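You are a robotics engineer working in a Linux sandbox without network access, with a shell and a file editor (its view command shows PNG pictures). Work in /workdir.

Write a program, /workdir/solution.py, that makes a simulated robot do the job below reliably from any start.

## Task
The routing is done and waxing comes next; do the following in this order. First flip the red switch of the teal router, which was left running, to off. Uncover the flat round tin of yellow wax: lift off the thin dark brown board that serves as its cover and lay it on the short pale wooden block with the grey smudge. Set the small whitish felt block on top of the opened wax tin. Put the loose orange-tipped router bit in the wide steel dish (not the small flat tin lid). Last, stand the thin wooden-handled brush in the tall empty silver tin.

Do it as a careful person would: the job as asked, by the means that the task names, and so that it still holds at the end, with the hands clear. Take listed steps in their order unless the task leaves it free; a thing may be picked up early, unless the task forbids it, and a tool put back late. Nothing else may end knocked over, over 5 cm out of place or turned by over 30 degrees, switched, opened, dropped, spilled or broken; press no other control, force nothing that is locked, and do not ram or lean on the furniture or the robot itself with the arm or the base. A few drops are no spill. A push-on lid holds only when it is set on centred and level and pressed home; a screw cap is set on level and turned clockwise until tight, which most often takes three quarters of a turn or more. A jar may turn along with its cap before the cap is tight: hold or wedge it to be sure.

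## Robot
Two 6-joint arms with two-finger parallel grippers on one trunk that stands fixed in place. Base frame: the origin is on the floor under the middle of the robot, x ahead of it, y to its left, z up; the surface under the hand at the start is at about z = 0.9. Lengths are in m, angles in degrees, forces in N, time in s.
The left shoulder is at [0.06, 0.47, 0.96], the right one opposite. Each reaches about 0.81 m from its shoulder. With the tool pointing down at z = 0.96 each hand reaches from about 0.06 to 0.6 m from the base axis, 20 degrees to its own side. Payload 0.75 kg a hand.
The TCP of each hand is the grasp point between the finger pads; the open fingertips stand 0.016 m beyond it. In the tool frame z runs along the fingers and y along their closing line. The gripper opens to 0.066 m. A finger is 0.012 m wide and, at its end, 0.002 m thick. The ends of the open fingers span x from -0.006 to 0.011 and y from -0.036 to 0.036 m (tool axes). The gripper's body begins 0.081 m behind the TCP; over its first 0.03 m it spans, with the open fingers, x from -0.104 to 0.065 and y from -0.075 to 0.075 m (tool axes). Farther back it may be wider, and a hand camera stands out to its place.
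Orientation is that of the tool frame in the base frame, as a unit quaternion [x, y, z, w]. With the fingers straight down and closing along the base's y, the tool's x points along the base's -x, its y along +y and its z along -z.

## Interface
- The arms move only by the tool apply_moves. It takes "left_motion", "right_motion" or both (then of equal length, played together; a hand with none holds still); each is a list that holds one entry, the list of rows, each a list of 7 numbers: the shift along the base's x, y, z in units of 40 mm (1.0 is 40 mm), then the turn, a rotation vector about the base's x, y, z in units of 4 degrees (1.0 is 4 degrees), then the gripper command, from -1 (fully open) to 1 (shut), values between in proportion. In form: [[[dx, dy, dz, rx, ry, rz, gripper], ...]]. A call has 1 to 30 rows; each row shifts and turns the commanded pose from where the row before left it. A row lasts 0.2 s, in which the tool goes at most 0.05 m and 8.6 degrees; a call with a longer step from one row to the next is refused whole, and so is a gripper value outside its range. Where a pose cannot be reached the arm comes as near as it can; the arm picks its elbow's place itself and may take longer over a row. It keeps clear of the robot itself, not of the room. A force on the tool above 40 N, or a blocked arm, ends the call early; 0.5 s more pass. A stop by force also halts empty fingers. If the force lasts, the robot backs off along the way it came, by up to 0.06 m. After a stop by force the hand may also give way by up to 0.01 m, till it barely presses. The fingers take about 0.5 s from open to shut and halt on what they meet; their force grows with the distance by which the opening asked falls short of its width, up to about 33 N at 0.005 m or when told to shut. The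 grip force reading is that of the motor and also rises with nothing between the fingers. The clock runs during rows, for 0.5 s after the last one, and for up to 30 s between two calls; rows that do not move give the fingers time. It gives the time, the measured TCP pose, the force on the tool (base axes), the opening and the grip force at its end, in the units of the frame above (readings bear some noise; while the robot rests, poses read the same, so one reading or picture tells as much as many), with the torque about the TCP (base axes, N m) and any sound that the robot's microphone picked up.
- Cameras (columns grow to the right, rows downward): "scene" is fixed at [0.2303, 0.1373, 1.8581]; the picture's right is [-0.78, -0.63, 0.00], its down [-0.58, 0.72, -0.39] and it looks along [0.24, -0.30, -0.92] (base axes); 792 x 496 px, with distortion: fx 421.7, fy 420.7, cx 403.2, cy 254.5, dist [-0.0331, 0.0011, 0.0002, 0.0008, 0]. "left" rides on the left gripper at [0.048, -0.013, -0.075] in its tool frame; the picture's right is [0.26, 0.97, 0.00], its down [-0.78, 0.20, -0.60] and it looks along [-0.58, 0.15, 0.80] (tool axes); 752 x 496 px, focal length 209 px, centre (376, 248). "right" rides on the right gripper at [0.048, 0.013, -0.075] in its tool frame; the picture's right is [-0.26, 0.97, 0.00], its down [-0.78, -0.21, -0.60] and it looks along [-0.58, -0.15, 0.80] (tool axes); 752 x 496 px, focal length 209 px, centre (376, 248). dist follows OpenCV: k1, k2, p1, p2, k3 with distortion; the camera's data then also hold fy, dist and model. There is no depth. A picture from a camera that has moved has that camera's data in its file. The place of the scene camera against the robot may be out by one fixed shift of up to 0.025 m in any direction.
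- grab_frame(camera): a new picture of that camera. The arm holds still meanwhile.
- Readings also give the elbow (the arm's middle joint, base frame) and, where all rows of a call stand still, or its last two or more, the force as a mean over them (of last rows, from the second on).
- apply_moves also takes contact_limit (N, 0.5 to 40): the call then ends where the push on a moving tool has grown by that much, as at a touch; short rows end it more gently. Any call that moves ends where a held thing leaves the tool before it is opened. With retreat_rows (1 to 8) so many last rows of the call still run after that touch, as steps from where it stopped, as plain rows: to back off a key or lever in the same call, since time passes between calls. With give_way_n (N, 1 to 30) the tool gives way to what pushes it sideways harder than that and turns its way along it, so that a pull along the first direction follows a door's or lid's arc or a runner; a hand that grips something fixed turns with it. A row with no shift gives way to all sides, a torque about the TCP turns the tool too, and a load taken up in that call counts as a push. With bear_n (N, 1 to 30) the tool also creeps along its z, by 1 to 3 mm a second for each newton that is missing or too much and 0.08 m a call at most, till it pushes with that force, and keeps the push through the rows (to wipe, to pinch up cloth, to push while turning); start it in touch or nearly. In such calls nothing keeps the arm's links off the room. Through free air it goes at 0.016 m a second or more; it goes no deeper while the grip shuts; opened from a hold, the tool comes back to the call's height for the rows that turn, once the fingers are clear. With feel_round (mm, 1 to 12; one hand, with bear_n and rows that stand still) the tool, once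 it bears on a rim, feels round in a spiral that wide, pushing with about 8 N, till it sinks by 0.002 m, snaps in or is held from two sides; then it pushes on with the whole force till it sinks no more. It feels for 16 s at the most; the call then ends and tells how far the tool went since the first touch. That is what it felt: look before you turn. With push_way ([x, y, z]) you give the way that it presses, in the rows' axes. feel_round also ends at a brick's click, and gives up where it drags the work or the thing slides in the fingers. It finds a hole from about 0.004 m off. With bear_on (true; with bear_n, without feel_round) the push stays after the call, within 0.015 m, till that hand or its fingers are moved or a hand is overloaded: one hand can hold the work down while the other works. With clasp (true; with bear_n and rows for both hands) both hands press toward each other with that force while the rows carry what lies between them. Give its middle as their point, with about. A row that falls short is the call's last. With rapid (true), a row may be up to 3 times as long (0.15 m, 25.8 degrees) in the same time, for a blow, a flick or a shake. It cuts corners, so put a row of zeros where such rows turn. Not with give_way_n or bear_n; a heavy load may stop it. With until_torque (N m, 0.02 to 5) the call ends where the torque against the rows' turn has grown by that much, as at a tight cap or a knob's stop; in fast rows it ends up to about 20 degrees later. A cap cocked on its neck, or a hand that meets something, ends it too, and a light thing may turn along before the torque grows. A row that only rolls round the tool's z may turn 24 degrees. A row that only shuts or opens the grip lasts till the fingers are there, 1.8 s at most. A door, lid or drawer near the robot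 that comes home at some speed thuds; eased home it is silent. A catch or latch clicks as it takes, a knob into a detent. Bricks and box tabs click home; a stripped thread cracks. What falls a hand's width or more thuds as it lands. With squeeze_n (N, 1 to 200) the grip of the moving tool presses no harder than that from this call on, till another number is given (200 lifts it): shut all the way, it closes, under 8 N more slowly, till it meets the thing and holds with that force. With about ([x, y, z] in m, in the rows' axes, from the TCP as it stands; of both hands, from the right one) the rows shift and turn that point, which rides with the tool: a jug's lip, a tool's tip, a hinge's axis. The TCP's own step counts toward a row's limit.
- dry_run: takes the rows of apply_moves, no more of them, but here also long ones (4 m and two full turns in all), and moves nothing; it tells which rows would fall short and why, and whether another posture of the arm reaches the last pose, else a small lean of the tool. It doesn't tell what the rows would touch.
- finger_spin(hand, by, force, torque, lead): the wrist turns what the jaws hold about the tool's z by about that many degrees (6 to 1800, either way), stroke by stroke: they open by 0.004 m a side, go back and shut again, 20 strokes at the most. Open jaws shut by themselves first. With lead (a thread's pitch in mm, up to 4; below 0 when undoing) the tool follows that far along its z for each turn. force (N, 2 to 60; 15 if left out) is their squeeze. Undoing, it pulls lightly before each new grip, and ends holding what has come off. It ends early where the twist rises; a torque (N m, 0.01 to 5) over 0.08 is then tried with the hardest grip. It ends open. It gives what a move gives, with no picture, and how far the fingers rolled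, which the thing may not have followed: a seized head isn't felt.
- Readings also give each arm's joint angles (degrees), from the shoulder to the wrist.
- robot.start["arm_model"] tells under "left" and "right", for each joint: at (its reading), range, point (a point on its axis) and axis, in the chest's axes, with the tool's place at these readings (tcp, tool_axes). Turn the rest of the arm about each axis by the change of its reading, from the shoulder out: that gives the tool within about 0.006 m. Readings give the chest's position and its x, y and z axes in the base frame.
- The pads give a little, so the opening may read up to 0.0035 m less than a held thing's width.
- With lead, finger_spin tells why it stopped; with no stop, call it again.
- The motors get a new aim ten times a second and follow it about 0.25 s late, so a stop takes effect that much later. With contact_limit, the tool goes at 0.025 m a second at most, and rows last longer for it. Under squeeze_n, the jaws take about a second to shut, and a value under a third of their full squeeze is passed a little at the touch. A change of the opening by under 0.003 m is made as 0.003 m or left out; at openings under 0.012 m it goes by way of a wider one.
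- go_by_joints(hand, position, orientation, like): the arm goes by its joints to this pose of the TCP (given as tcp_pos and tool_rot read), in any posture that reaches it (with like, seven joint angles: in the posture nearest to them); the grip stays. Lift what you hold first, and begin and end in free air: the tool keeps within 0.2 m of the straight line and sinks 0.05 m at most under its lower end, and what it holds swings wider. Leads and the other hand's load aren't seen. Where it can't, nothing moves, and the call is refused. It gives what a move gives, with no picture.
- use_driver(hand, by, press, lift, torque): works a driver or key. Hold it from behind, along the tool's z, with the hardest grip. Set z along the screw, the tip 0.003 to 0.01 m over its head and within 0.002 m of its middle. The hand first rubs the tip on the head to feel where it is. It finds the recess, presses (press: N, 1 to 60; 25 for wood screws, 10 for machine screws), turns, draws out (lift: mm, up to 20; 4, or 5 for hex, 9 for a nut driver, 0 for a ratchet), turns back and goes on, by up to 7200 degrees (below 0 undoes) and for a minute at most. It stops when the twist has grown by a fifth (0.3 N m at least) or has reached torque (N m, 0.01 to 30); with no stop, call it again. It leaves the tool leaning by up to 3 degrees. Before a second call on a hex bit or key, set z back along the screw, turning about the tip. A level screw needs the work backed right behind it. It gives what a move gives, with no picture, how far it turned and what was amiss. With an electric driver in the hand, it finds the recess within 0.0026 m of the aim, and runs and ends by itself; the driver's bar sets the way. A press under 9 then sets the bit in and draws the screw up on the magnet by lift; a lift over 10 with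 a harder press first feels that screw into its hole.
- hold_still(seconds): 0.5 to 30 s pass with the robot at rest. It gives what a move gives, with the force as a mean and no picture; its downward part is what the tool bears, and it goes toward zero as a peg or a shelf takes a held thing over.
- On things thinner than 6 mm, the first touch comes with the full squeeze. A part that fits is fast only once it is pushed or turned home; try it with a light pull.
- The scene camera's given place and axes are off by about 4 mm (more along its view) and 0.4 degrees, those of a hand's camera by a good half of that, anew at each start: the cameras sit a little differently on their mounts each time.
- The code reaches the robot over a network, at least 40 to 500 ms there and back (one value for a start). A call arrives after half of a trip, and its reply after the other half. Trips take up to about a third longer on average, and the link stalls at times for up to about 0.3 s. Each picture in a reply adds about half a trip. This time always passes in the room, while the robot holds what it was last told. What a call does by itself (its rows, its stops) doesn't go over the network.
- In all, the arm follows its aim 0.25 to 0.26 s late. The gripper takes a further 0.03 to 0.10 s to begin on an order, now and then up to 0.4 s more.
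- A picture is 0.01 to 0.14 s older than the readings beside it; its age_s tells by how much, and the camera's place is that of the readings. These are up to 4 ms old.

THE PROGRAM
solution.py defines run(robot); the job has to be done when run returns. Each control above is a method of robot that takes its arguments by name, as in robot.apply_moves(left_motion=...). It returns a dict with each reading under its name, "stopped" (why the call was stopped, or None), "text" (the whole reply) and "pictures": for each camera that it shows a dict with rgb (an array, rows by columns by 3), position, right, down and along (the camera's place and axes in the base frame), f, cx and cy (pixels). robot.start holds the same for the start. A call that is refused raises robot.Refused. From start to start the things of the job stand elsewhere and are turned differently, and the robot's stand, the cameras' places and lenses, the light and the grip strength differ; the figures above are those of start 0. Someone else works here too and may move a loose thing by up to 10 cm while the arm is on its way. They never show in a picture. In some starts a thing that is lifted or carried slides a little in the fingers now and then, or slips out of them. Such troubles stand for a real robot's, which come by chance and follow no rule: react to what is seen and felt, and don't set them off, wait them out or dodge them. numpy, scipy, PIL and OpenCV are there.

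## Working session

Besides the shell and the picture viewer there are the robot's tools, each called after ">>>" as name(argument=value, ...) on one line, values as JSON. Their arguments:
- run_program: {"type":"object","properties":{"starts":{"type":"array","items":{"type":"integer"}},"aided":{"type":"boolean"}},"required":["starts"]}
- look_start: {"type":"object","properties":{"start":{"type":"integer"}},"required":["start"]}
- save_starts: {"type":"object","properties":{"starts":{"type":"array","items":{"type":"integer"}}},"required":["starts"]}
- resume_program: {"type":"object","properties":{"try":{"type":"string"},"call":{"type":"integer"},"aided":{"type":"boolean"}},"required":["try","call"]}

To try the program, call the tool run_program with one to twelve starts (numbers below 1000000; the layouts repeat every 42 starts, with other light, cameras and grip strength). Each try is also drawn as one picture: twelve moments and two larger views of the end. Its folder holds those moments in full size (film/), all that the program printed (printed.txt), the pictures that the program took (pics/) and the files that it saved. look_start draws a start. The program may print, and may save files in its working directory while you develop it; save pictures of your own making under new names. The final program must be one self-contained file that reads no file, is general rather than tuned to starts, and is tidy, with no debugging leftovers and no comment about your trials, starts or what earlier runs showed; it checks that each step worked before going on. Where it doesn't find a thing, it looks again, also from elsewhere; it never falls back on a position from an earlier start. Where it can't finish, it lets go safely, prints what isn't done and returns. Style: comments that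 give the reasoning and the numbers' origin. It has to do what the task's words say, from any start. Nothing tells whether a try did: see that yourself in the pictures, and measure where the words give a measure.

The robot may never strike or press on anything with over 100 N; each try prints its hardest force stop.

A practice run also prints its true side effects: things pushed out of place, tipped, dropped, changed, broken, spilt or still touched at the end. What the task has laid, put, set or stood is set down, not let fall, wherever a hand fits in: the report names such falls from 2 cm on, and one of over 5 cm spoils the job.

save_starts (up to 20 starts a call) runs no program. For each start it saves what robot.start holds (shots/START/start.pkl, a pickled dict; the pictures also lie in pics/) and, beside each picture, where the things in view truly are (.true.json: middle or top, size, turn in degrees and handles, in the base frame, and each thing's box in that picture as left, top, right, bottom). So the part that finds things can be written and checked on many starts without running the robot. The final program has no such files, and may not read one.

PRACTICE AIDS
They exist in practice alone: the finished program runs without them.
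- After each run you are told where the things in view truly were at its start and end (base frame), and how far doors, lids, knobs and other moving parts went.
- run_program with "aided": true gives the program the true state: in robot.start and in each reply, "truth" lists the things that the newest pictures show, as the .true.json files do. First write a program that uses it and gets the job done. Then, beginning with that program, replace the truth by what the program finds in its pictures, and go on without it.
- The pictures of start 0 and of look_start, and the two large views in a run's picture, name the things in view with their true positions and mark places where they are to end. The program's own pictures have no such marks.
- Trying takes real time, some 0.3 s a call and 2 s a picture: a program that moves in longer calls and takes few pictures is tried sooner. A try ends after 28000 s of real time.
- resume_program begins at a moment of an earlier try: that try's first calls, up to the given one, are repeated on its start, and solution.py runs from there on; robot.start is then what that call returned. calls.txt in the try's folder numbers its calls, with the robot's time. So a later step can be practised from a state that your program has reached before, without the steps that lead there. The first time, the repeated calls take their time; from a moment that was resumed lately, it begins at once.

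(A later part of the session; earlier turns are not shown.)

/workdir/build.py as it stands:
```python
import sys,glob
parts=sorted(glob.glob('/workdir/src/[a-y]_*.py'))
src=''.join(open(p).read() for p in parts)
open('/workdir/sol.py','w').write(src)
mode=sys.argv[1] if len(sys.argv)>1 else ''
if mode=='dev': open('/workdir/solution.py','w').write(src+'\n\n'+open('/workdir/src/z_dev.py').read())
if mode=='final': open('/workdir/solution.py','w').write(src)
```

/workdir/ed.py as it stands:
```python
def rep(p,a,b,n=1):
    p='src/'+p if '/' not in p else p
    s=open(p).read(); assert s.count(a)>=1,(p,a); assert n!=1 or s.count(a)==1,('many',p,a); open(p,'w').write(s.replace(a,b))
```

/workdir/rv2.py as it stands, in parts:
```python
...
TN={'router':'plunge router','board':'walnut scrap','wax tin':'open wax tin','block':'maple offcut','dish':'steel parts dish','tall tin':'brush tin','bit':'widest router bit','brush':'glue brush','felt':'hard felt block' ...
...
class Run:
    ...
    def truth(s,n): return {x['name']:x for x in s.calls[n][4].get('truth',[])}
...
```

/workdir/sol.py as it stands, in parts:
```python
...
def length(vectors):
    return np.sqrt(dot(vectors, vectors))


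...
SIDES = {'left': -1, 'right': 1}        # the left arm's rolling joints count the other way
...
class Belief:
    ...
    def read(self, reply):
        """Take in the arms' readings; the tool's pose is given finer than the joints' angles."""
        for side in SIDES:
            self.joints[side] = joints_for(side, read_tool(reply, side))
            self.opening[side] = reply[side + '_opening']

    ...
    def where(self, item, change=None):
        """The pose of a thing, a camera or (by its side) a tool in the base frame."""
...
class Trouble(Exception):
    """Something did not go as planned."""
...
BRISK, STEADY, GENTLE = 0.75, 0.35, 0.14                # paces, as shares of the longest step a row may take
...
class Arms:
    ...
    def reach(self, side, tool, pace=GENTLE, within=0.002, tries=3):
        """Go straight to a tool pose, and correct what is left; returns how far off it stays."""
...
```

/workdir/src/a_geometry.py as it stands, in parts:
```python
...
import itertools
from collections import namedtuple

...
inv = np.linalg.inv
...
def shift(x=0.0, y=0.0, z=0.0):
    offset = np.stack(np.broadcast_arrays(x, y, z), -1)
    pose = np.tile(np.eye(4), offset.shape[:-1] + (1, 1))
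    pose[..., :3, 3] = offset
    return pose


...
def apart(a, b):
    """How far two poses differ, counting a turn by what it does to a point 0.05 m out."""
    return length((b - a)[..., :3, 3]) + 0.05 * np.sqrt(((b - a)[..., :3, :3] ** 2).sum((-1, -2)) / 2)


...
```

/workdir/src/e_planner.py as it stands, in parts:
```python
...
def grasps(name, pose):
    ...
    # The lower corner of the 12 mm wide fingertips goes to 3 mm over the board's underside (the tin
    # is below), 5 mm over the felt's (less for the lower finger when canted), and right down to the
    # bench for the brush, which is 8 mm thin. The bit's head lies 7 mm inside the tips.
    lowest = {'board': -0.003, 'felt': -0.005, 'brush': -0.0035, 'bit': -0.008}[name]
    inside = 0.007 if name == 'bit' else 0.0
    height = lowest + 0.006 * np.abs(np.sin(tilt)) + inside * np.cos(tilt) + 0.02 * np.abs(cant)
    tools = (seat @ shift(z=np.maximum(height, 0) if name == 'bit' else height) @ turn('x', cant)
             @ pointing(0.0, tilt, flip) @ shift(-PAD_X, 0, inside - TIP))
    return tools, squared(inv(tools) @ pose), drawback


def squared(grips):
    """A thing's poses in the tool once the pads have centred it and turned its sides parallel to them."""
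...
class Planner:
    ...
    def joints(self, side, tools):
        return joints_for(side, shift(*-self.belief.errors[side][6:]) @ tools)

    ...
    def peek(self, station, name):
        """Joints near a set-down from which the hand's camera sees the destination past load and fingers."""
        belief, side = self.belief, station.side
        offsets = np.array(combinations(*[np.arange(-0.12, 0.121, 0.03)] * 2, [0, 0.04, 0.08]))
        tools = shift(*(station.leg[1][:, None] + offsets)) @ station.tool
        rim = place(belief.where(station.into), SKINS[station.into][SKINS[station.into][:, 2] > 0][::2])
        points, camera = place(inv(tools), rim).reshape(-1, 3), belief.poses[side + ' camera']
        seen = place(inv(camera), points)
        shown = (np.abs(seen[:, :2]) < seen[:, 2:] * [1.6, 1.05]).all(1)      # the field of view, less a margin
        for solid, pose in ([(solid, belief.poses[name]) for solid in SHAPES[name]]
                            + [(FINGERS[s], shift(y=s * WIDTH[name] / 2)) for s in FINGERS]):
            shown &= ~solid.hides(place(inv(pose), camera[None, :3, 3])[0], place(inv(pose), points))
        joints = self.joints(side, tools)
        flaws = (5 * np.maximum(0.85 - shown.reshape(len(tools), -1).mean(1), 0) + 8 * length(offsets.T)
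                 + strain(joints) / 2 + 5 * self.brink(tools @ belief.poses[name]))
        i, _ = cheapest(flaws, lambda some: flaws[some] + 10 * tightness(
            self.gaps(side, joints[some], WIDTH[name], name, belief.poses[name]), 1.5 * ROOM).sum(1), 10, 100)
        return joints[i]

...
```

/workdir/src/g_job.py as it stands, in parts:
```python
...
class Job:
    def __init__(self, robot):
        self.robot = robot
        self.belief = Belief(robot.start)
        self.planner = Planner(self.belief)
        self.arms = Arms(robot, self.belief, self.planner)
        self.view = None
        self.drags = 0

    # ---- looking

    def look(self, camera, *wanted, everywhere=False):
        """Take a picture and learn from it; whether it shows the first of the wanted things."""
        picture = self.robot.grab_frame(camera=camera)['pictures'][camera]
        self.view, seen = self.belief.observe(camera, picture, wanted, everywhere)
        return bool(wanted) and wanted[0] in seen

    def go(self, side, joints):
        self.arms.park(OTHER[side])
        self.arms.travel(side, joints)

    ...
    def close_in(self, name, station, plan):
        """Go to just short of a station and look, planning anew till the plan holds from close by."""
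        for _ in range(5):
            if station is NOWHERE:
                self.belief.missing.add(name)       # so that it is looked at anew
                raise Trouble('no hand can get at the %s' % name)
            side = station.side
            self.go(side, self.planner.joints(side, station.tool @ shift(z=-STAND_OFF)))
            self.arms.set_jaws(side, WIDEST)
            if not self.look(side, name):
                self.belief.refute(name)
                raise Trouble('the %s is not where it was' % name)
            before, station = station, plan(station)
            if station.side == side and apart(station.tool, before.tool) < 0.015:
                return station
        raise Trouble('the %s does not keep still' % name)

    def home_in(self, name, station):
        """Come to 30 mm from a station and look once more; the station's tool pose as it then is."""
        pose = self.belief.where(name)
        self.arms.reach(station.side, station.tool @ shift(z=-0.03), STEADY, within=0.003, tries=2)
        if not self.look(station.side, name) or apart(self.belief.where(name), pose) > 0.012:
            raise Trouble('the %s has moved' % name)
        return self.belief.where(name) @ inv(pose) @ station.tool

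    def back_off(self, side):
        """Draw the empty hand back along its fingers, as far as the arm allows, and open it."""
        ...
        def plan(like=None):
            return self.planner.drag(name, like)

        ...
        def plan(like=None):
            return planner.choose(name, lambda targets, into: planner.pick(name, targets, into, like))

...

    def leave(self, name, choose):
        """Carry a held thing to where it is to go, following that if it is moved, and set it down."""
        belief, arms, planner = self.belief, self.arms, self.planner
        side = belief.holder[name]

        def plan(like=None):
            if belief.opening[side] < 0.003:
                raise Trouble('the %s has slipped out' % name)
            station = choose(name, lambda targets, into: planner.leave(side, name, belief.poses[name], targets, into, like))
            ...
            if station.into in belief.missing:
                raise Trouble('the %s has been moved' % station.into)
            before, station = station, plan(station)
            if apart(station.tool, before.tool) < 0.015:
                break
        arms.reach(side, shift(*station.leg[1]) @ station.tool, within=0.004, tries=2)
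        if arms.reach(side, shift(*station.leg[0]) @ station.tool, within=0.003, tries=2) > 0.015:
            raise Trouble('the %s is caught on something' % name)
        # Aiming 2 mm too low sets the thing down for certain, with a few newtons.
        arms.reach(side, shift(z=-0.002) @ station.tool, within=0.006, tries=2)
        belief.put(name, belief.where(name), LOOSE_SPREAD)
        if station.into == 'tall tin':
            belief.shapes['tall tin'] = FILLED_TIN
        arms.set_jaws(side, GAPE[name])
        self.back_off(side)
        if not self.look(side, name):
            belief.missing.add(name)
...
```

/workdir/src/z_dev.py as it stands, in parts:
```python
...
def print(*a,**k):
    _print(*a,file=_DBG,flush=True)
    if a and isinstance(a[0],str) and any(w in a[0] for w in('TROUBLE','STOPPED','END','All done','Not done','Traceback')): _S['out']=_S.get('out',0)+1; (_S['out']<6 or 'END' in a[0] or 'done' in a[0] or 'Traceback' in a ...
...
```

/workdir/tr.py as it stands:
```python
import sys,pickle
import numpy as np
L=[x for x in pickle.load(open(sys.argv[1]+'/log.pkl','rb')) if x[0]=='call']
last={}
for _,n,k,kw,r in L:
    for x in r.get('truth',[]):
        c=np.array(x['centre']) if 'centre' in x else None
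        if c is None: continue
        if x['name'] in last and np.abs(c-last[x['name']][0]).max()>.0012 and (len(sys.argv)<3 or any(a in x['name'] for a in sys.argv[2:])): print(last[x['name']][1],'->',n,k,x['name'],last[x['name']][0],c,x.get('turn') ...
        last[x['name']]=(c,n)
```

```bash
cd /workdir; ./d 11.6 100 118 170; echo; ./d 11.8 66 112 150 | grep -v reach;  python3 tr.py runs/011_start8 brush bit | cut -c1-120 | grep -v "brush tin" | head -30
```

```text
100 t188 look right 0.1s  brush 0.80/1.0 mv1 e[ 1 -4  0] 
102   reach x2 miss 1.0 [0.1 0.2 0.6] F [-6.1, -10.3, 0.7]
103   shut 13.2
104   reach x1 miss 1.3 [ 0.5  0.9 -0.4] F [-0.8, -0.3, -10.2]
105   reach x1 miss 2.6 [-0.3 -0.5 -2. ] F [-0.4, -1.5, -10.4]
106 t195 look right 0.1s  brush 0.63/0.5 mv2 e[ 1 -3 -1] 
106 leave  right cost 0.3 az -46 tilt 75 q [ 37  33  79 -79  79 -71] into tall tin leg [  0   0 110] 0.0s
108 t202 look right 0.3s  tall tin? 0.00/0.0 mv0 e[ 1 -4  1] brush 0.56/0.4 mv4 e[ 1 -6 -1] 
109 t202 look scene 0.2s  tall tin? 0.00/0.0 mv0 e[ 1 -4  1] brush 0.47/0.6 mv7 e[ 0 -9  0] 
109 TROUBLE the tall tin is not where it was
111 t209 look scene 0.3s  brush 0.68/0.6 mv8 e[-3 -6  4] 
112 t209 look right 0.4s  brush 0.59/0.4 mv5 e[-4 -9  0] 
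112 leave  right cost 0.2 az -46 tilt 69 q [ 37  31  77 -72  77 -76] into tall tin leg [  0   0 110] 0.0s
114 t217 look right 0.4s  tall tin 0.63/0.3 mv1 e[ 1 -4  0] brush 0.53/0.4 mv7 e[ 2 -7 -2] 
114 leave  right cost 0.4 az -46 tilt 72 q [ 37  32  77 -74  78 -74] into tall tin leg [  0   0 110] 0.0s
116 t219 look right 0.3s  tall tin? 0.00/0.0 mv0 e[ 1 -4  0] brush 0.49/0.4 mv2 e[ 1 -8 -2] 
116 leave  right cost 0.4 az -46 tilt 74 q [ 37  32  77 -76  78 -72] into tall tin leg [  0   0 110] 0.0s
116   reach x0 miss 3.5 [-1.3 -0.8 -0.8] F 
117   reach x1 miss 1.8 [ 0.2 -0.6 -1.3] F [4.4, 3.0, 3.9]
118   reach x1 miss 1.4 [-0.2 -0.7  0.7] F [3.5, 3.7, 5.2]

 68 t136 look left 0.2s  felt 0.79/1.0 mv3 e[ 3 -1  0] 
 70 t142 look scene 0.7s  dish 0.85/1.0 mv0 e[ 3 -8  0] bit 0.67/1.0 mv1 e[ 4 -3  0] 
 70 pick bit right cost 1.0 az 23 tilt 40 q [  57   17   97  -36   37 -122] into dish leg [ 0  0 62] 0.4s
 73 t153 look right 0.2s  bit 0.64/1.0 mv2 e[ 3 -4  0] 
 73 pick bit right cost 1.2 az 24 tilt 40 q [  56   17   97  -36   36 -124] into dish leg [ 0  0 62] 0.1s
 76 t156 look right 0.2s  bit 0.70/1.0 mv1 e[ 3 -4 -1] 
 78   shut 16.3
 81 t163 look right 0.2s  bit 0.77/0.5 mv5 e[ 4 -4 -2] 
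 81 leave  right cost 2.7 az -63 tilt 32 q [ 35  11 108 -34  70 112] into dish leg [ 0  0 62] 0.0s
 84 t174 look right 0.1s  dish 0.70/0.9 mv1 e[ 1 -8  0] bit 0.62/0.5 mv4 e[  2 -12  -4] 
 84 leave  right cost 3.1 az -64 tilt 32 q [ 35  11 107 -34  71 112] into dish leg [ 0  0 62] 0.0s
 86 t176 look right 0.1s  dish 0.71/0.8 mv1 e[ 0 -7  0] bit 0.63/0.5 mv2 e[  2 -13  -5] 
 86 leave  right cost 2.8 az -64 tilt 32 q [ 35  10 107 -33  71 111] into dish leg [ 0  0 62] 0.0s
 92 t185 look right 0.7s  bit 0.43/0.8 mv11 e[ 0 -9 -7] 
 94 t189 look scene 1.2s  dish 0.83/1.0 mv1 e[ 2 -8  0] bit 0.59/1.0 mv9 e[ 3 -9 -5] brush 0.82/1.0 mv1 e[ 1 -4  0] 
 94 pick brush right cost 0.4 az -94 tilt 8 q [ 56  28  79  -4  81 151] into tall tin leg [ 0  0 62] 0.1s
 97 t201 look right 0.2s  brush 0.84/1.0 mv2 e[ 2 -6  0] 
 97 pick brush right cost 0.5 az -94 tilt 8 q [ 56  27  79  -4  80 151] into tall tin leg [ 0  0 62] 0.1s
100 t204 look right 1.4s  brush 0.87/0.4 mv169 e[ 2 -6  0] 
100 TROUBLE the brush has moved
104 t218 look scene 2.6s  dish 0.82/1.0 mv0 e[ 2 -8  0] bit 0.59/1.0 mv2 e[ 2 -9 -5] brush 0.83/1.0 mv102 e[ 2 -4  0] 
104 pick brush NOWHERE 1.1s
104 pick brush right cost 0.9 az 79 tilt 16 q [ 49  22  90  10  55 145] into bench leg [ 0  0 62] 0.2s
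106 t227 look right 0.2s  brush 0.84/1.0 mv1 e[ 2 -4  0] 
106 pick brush NOWHERE 1.0s
106 pick brush right cost 0.9 az 80 tilt 16 q [ 49  22  89  10  55 144] into bench leg [ 0  0 62] 0.2s
109 t231 look right 0.1s  brush 0.84/1.0 mv0 e[ 3 -4  1] 
78 -> 79 apply_moves widest router bit [ 0.412 -0.064  0.93 ] [ 0.411 -0.066  0.942] None
79 -> 80 apply_moves widest router bit [ 0.411 -0.066  0.942] [ 0.412 -0.064  0.992] None
81 -> 82 apply_moves widest router bit [ 0.412 -0.064  0.992] [ 0.422 -0.206  0.997] None
82 -> 83 apply_moves widest router bit [ 0.422 -0.206  0.997] [ 0.427 -0.333  1.021] None
84 -> 85 apply_moves widest router bit [ 0.427 -0.333  1.021] [ 0.425 -0.363  0.988] None
86 -> 87 apply_moves widest router bit [ 0.425 -0.363  0.988] [ 0.425 -0.364  0.935] None
87 -> 88 apply_moves widest router bit [ 0.425 -0.364  0.935] [ 0.425 -0.361  0.924] None
88 -> 89 apply_moves widest router bit [ 0.425 -0.361  0.924] [ 0.423 -0.36   0.923] None
98 -> 99 apply_moves glue brush [ 0.321 -0.13   0.904] [ 0.365 -0.076  0.904] None
113 -> 114 apply_moves glue brush [ 0.365 -0.076  0.904] [ 0.362 -0.079  0.913] None
114 -> 115 apply_moves glue brush [ 0.362 -0.079  0.913] [ 0.365 -0.078  0.965] None
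116 -> 117 apply_moves glue brush [ 0.365 -0.078  0.965] [ 0.331 -0.156  1.002] None
117 -> 118 apply_moves glue brush [ 0.331 -0.156  1.002] [ 0.343 -0.181  1.001] None
118 -> 119 apply_moves glue brush [ 0.343 -0.181  1.001] [ 0.349 -0.207  1.001] None
119 -> 120 apply_moves glue brush [ 0.349 -0.207  1.001] [ 0.357 -0.231  0.96 ] None
121 -> 122 apply_moves glue brush [ 0.357 -0.231  0.96 ] [ 0.357 -0.233  0.963] None
122 -> 123 apply_moves glue brush [ 0.357 -0.233  0.963] [ 0.358 -0.231  0.911] None
123 -> 124 apply_moves glue brush [ 0.358 -0.231  0.911] [ 0.362 -0.231  0.905] None
139 -> 140 apply_moves glue brush [ 0.362 -0.231  0.904] [ 0.364 -0.23   0.92 ] None
140 -> 141 apply_moves glue brush [ 0.364 -0.23   0.92 ] [ 0.362 -0.231  0.966] None
142 -> 143 apply_moves glue brush [ 0.362 -0.231  0.966] [ 0.54  -0.303  1.086] None
144 -> 145 apply_moves glue brush [ 0.54  -0.303  1.086] [ 0.665 -0.183  1.089] None
146 -> 147 apply_moves glue brush [ 0.665 -0.182  1.089] [ 0.661 -0.18   1.089] None
147 -> 148 apply_moves glue brush [ 0.661 -0.18   1.089] [ 0.649 -0.207  0.993] None
148 -> 149 apply_moves glue brush [ 0.649 -0.207  0.993] [ 0.653 -0.208  0.999] None
149 -> 150 apply_moves glue brush [ 0.653 -0.208  0.999] [ 0.649 -0.209  0.987] None
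150 -> 151 apply_moves glue brush [ 0.649 -0.209  0.987] [ 0.651 -0.215  0.978] None
```

```bash
cd /workdir; export OMP_NUM_THREADS=1; cat > dv.py <<'E'
"""moves of things that the robot did not make"""
from rv2 import *
for d in sorted(glob.glob(sys.argv[1])):
    try: R=Run(d)
    except Exception: continue
    last={}
    for n,e in sorted(R.calls.items()):
        T=R.truth(n); r=e[4]
        for k,t in TN.items():
            if t in T:
                c=np.array(T[t]['centre'])
                if k in last and length((c-last[k][1])[:2])>.02 and abs(c[2]-last[k][1][2])<.002:
                    m=last[k][0]; ds=[min(length(np.array(R.calls[j][4][s+'_tcp_pos'])-last[k][1]) for s in SIDES) for j in (m,n)]
                    held=min(r[s+'_opening'] for s in SIDES)
                    if c[2]<.95 and ds[0]>.03: print(d[5:],m,n,k,'by',np.round((c-last[k][1])[:2]*1e3),'tcp dist',np.round(ds,3),'opening',held,'t',R.calls[m][4]['t'],r['t'])
                last[k]=(n,c)
E
python3 dv.py 'runs/0[01][0-9]_start*'
```

```text
Traceback (most recent call last):
  File "/workdir/dv.py", line 13, in <module>
    m=last[k][0]; ds=[min(length(np.array(R.calls[j][4][s+'_tcp_pos'])-last[k][1]) for s in SIDES) for j in (m,n)]
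                      ~~~^^^^^^^^^^^^^^^^^^^^^^^^^^^^^^^^^^^^^^^^^^^^^^^^^^^^^^^^^^^^^^^^^^^^^^^^^
  File "/workdir/dv.py", line 13, in <genexpr>
    m=last[k][0]; ds=[min(length(np.array(R.calls[j][4][s+'_tcp_pos'])-last[k][1]) for s in SIDES) for j in (m,n)]
                                          ~~~~~~~~~~~~~^^^^^^^^^^^^^^
KeyError: 'left_tcp_pos'
```

```bash
cd /workdir; export OMP_NUM_THREADS=1; sed -i "s/        T=R.truth(n); r=e\[4\]/        T=R.truth(n); r=e[4]\n        if 'left_tcp_pos' not in r: continue/" dv.py; python3 dv.py 'runs/0[01][0-9]_start*'
```

```text
010_start0 53 54 felt by [-123.   11.] tcp dist [0.04 0.15] opening 0.0 t 116.6 121.8
011_start13 47 49 felt by [57. 71.] tcp dist [0.08 0.1 ] opening 0.066 t 108.8 116.7
011_start7 69 71 dish by [35. 69.] tcp dist [0.12 0.12] opening 0.0459 t 134.5 136.3
011_start8 98 99 brush by [44. 54.] tcp dist [0.09 0.06] opening 0.042 t 202.8 204.4
```

```bash
cd /workdir; export OMP_NUM_THREADS=1; python3 - <<'E'
from ed import rep
s=open('src/g_job.py').read()
a=s.index("        self.look(side, name)\n        station = plan()\n        if station.into != 'bench':"); b=s.index("        # Aiming 2 mm too low")
s=s[:a]+'''        self.look(side, name)
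        station = plan()
        if station.into != 'bench':
            self.go(side, planner.peek(station, name))
            if not self.watch(side, name, station.into):
                raise Trouble('the %s is not where it was' % station.into)
            station = plan(station)
        for _ in range(5):
            self.go(side, planner.joints(side, shift(*station.leg[1]) @ station.tool))
            if not self.watch(side, name, station.into):
                raise Trouble('the %s has been moved' % station.into)
            before, station = station, plan(station)
            if apart(station.tool, before.tool) < 0.015 and self.lower(name, station):
                break
        else:
            raise Trouble('the %s cannot be brought down on the %s' % (name, station.into))
'''+s[b:]
s=s.replace('''    def leave(self, name, choose):''','''    def watch(self, side, name, into):
        """Look at a load and where it is to go, from the hand or else from above; False if that is seen to be gone."""
        if into == 'bench':
            self.look(side, name)
        elif not self.look(side, into, name):
            self.look('scene', into)
        return into not in self.belief.missing

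    def lower(self, name, station):
        """Bring a load to 12 mm over its place and look a last time; if that has gone, lift it again."""
        belief, arms, side = self.belief, self.arms, station.side
        near, far = (shift(*corner) @ station.tool for corner in station.leg)
        arms.reach(side, far, within=0.004, tries=2)
        free = arms.reach(side, near, within=0.003, tries=2) < 0.015
        # After three such alarms it is the hand's own shadow that deceives, and the earlier looks are trusted.
        if free and (station.into == 'bench' or self.alarms[station.into] >= 3):
            return True
        if free:
            place_before = belief.where(station.into)[:3, 3]
            if self.watch(side, name, station.into) and length(belief.where(station.into)[:3, 3] - place_before) < 0.015:
                return True
            self.alarms[station.into] += 1
        arms.reach(side, far, STEADY, tries=1)
        return False

    def leave(self, name, choose):''')
s=s.replace("        self.drags = 0\n","        self.drags = 0\n        self.alarms = Counter()\n")
open('src/g_job.py','w').write(s)
rep('a_geometry.py','import namedtuple','import Counter, namedtuple')
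rep('e_planner.py','''    return tools, squared(inv(tools) @ pose), drawback
''','''    grips = squared(inv(tools) @ pose)
    if name == 'brush':         # with the handle on the camera's side, that would hang under the hand, blind to the tin
        drawback += 1.0 * (grips[:, 0, 0] < 0)
    return tools, grips, drawback
''')
rep('e_planner.py',"[0, 0.04, 0.08]))","[-0.04, 0, 0.04, 0.08]))")
E
python3 build.py dev; (python3 tplan.py "range(0,20)" > v/p0.txt 2>&1 &); python3 tplan.py "range(20,40)" > v/p1.txt 2>&1; sleep 10; cat v/p0.txt v/p1.txt | grep brush | cut -c1-170
```

```text
1 brush pick right  0.9 az   81 tilt  16 tall tin 0.1s leg [50.  0. 17.] inl 80 gap 21 | leave right  0.3 az   72 tilt  74 tall tin
7 brush pick right  1.0 az  -89 tilt   8 tall tin 0.1s leg [50.  0. 17.] inl 75 gap 23 | leave right  0.4 az   77 tilt  82 tall tin
10 brush pick right  2.2 az -101 tilt  16 tall tin 0.4s leg [50.  0. 17.] inl 80 gap 21 | leave right  1.0 az   67 tilt  83 tall tin
18 brush pick right  0.8 az   28 tilt  24 bench 0.6s leg [ 0.  0. 62.] inl 90 gap 18 | leave right  0.3 az  -30 tilt  24 bench
18 brush pick right  0.5 az  -30 tilt   8 bench 1.3s leg [ 0.  0. 62.] inl 105 gap 24 | leave right  0.3 az -150 tilt   8 bench
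18 brush pick right  1.0 az   30 tilt  16 tall tin 0.1s leg [ 0.  0. 62.] inl 105 gap 15 | leave right  0.4 az    5 tilt  74 tall tin
19 brush pick right  1.6 az   70 tilt  24 bench 0.6s leg [ 39. -31.  16.] inl 100 gap 18 | leave right  0.3 az  150 tilt  24 bench
19 brush pick right  0.4 az  -30 tilt  16 tall tin 0.1s leg [ 0.  0. 62.] inl 100 gap 21 | leave right  0.3 az   53 tilt  74 tall tin
21 brush pick left   0.9 az  -69 tilt  24 bench 0.6s leg [ 0.  0. 62.] inl 100 gap 18 | leave left   0.6 az  -30 tilt  24 bench
21 brush pick right  0.4 az  -30 tilt  16 tall tin 0.1s leg [ 0.  0. 62.] inl 105 gap 21 | leave right  0.3 az   70 tilt  74 tall tin
23 brush pick right  2.1 az  -18 tilt  32 bench 0.4s leg [ 0.  0. 62.] inl 130 gap 15 | leave right  0.3 az  150 tilt  32 bench
23 brush pick right  0.6 az  -30 tilt  24 tall tin 0.1s leg [ 0.  0. 62.] inl 105 gap 18 | leave right  0.4 az    8 tilt  66 tall tin
27 brush pick right  1.1 az   83 tilt  16 tall tin 0.1s leg [50.  0. 17.] inl 70 gap 21 | leave right  0.3 az   57 tilt  74 tall tin
29 brush pick right  1.8 az   91 tilt   0 tall tin 0.2s leg [50.  0. 17.] inl 65 gap 24 | leave right  0.7 az   76 tilt  81 tall tin
30 brush pick left   1.9 az    5 tilt  24 bench 0.3s leg [ 0.  0. 62.] inl 100 gap 18 | leave left   1.4 az  -90 tilt  24 bench
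30 brush pick right  1.0 az   90 tilt  24 tall tin 0.1s leg [ 0.  0. 62.] inl 100 gap 18 | leave right  0.5 az   51 tilt  75 tall tin
39 brush pick right  1.3 az  103 tilt  24 tall tin 0.2s leg [50.  0. 17.] inl 75 gap 18 | leave right  0.5 az    0 tilt  75 tall tin
```

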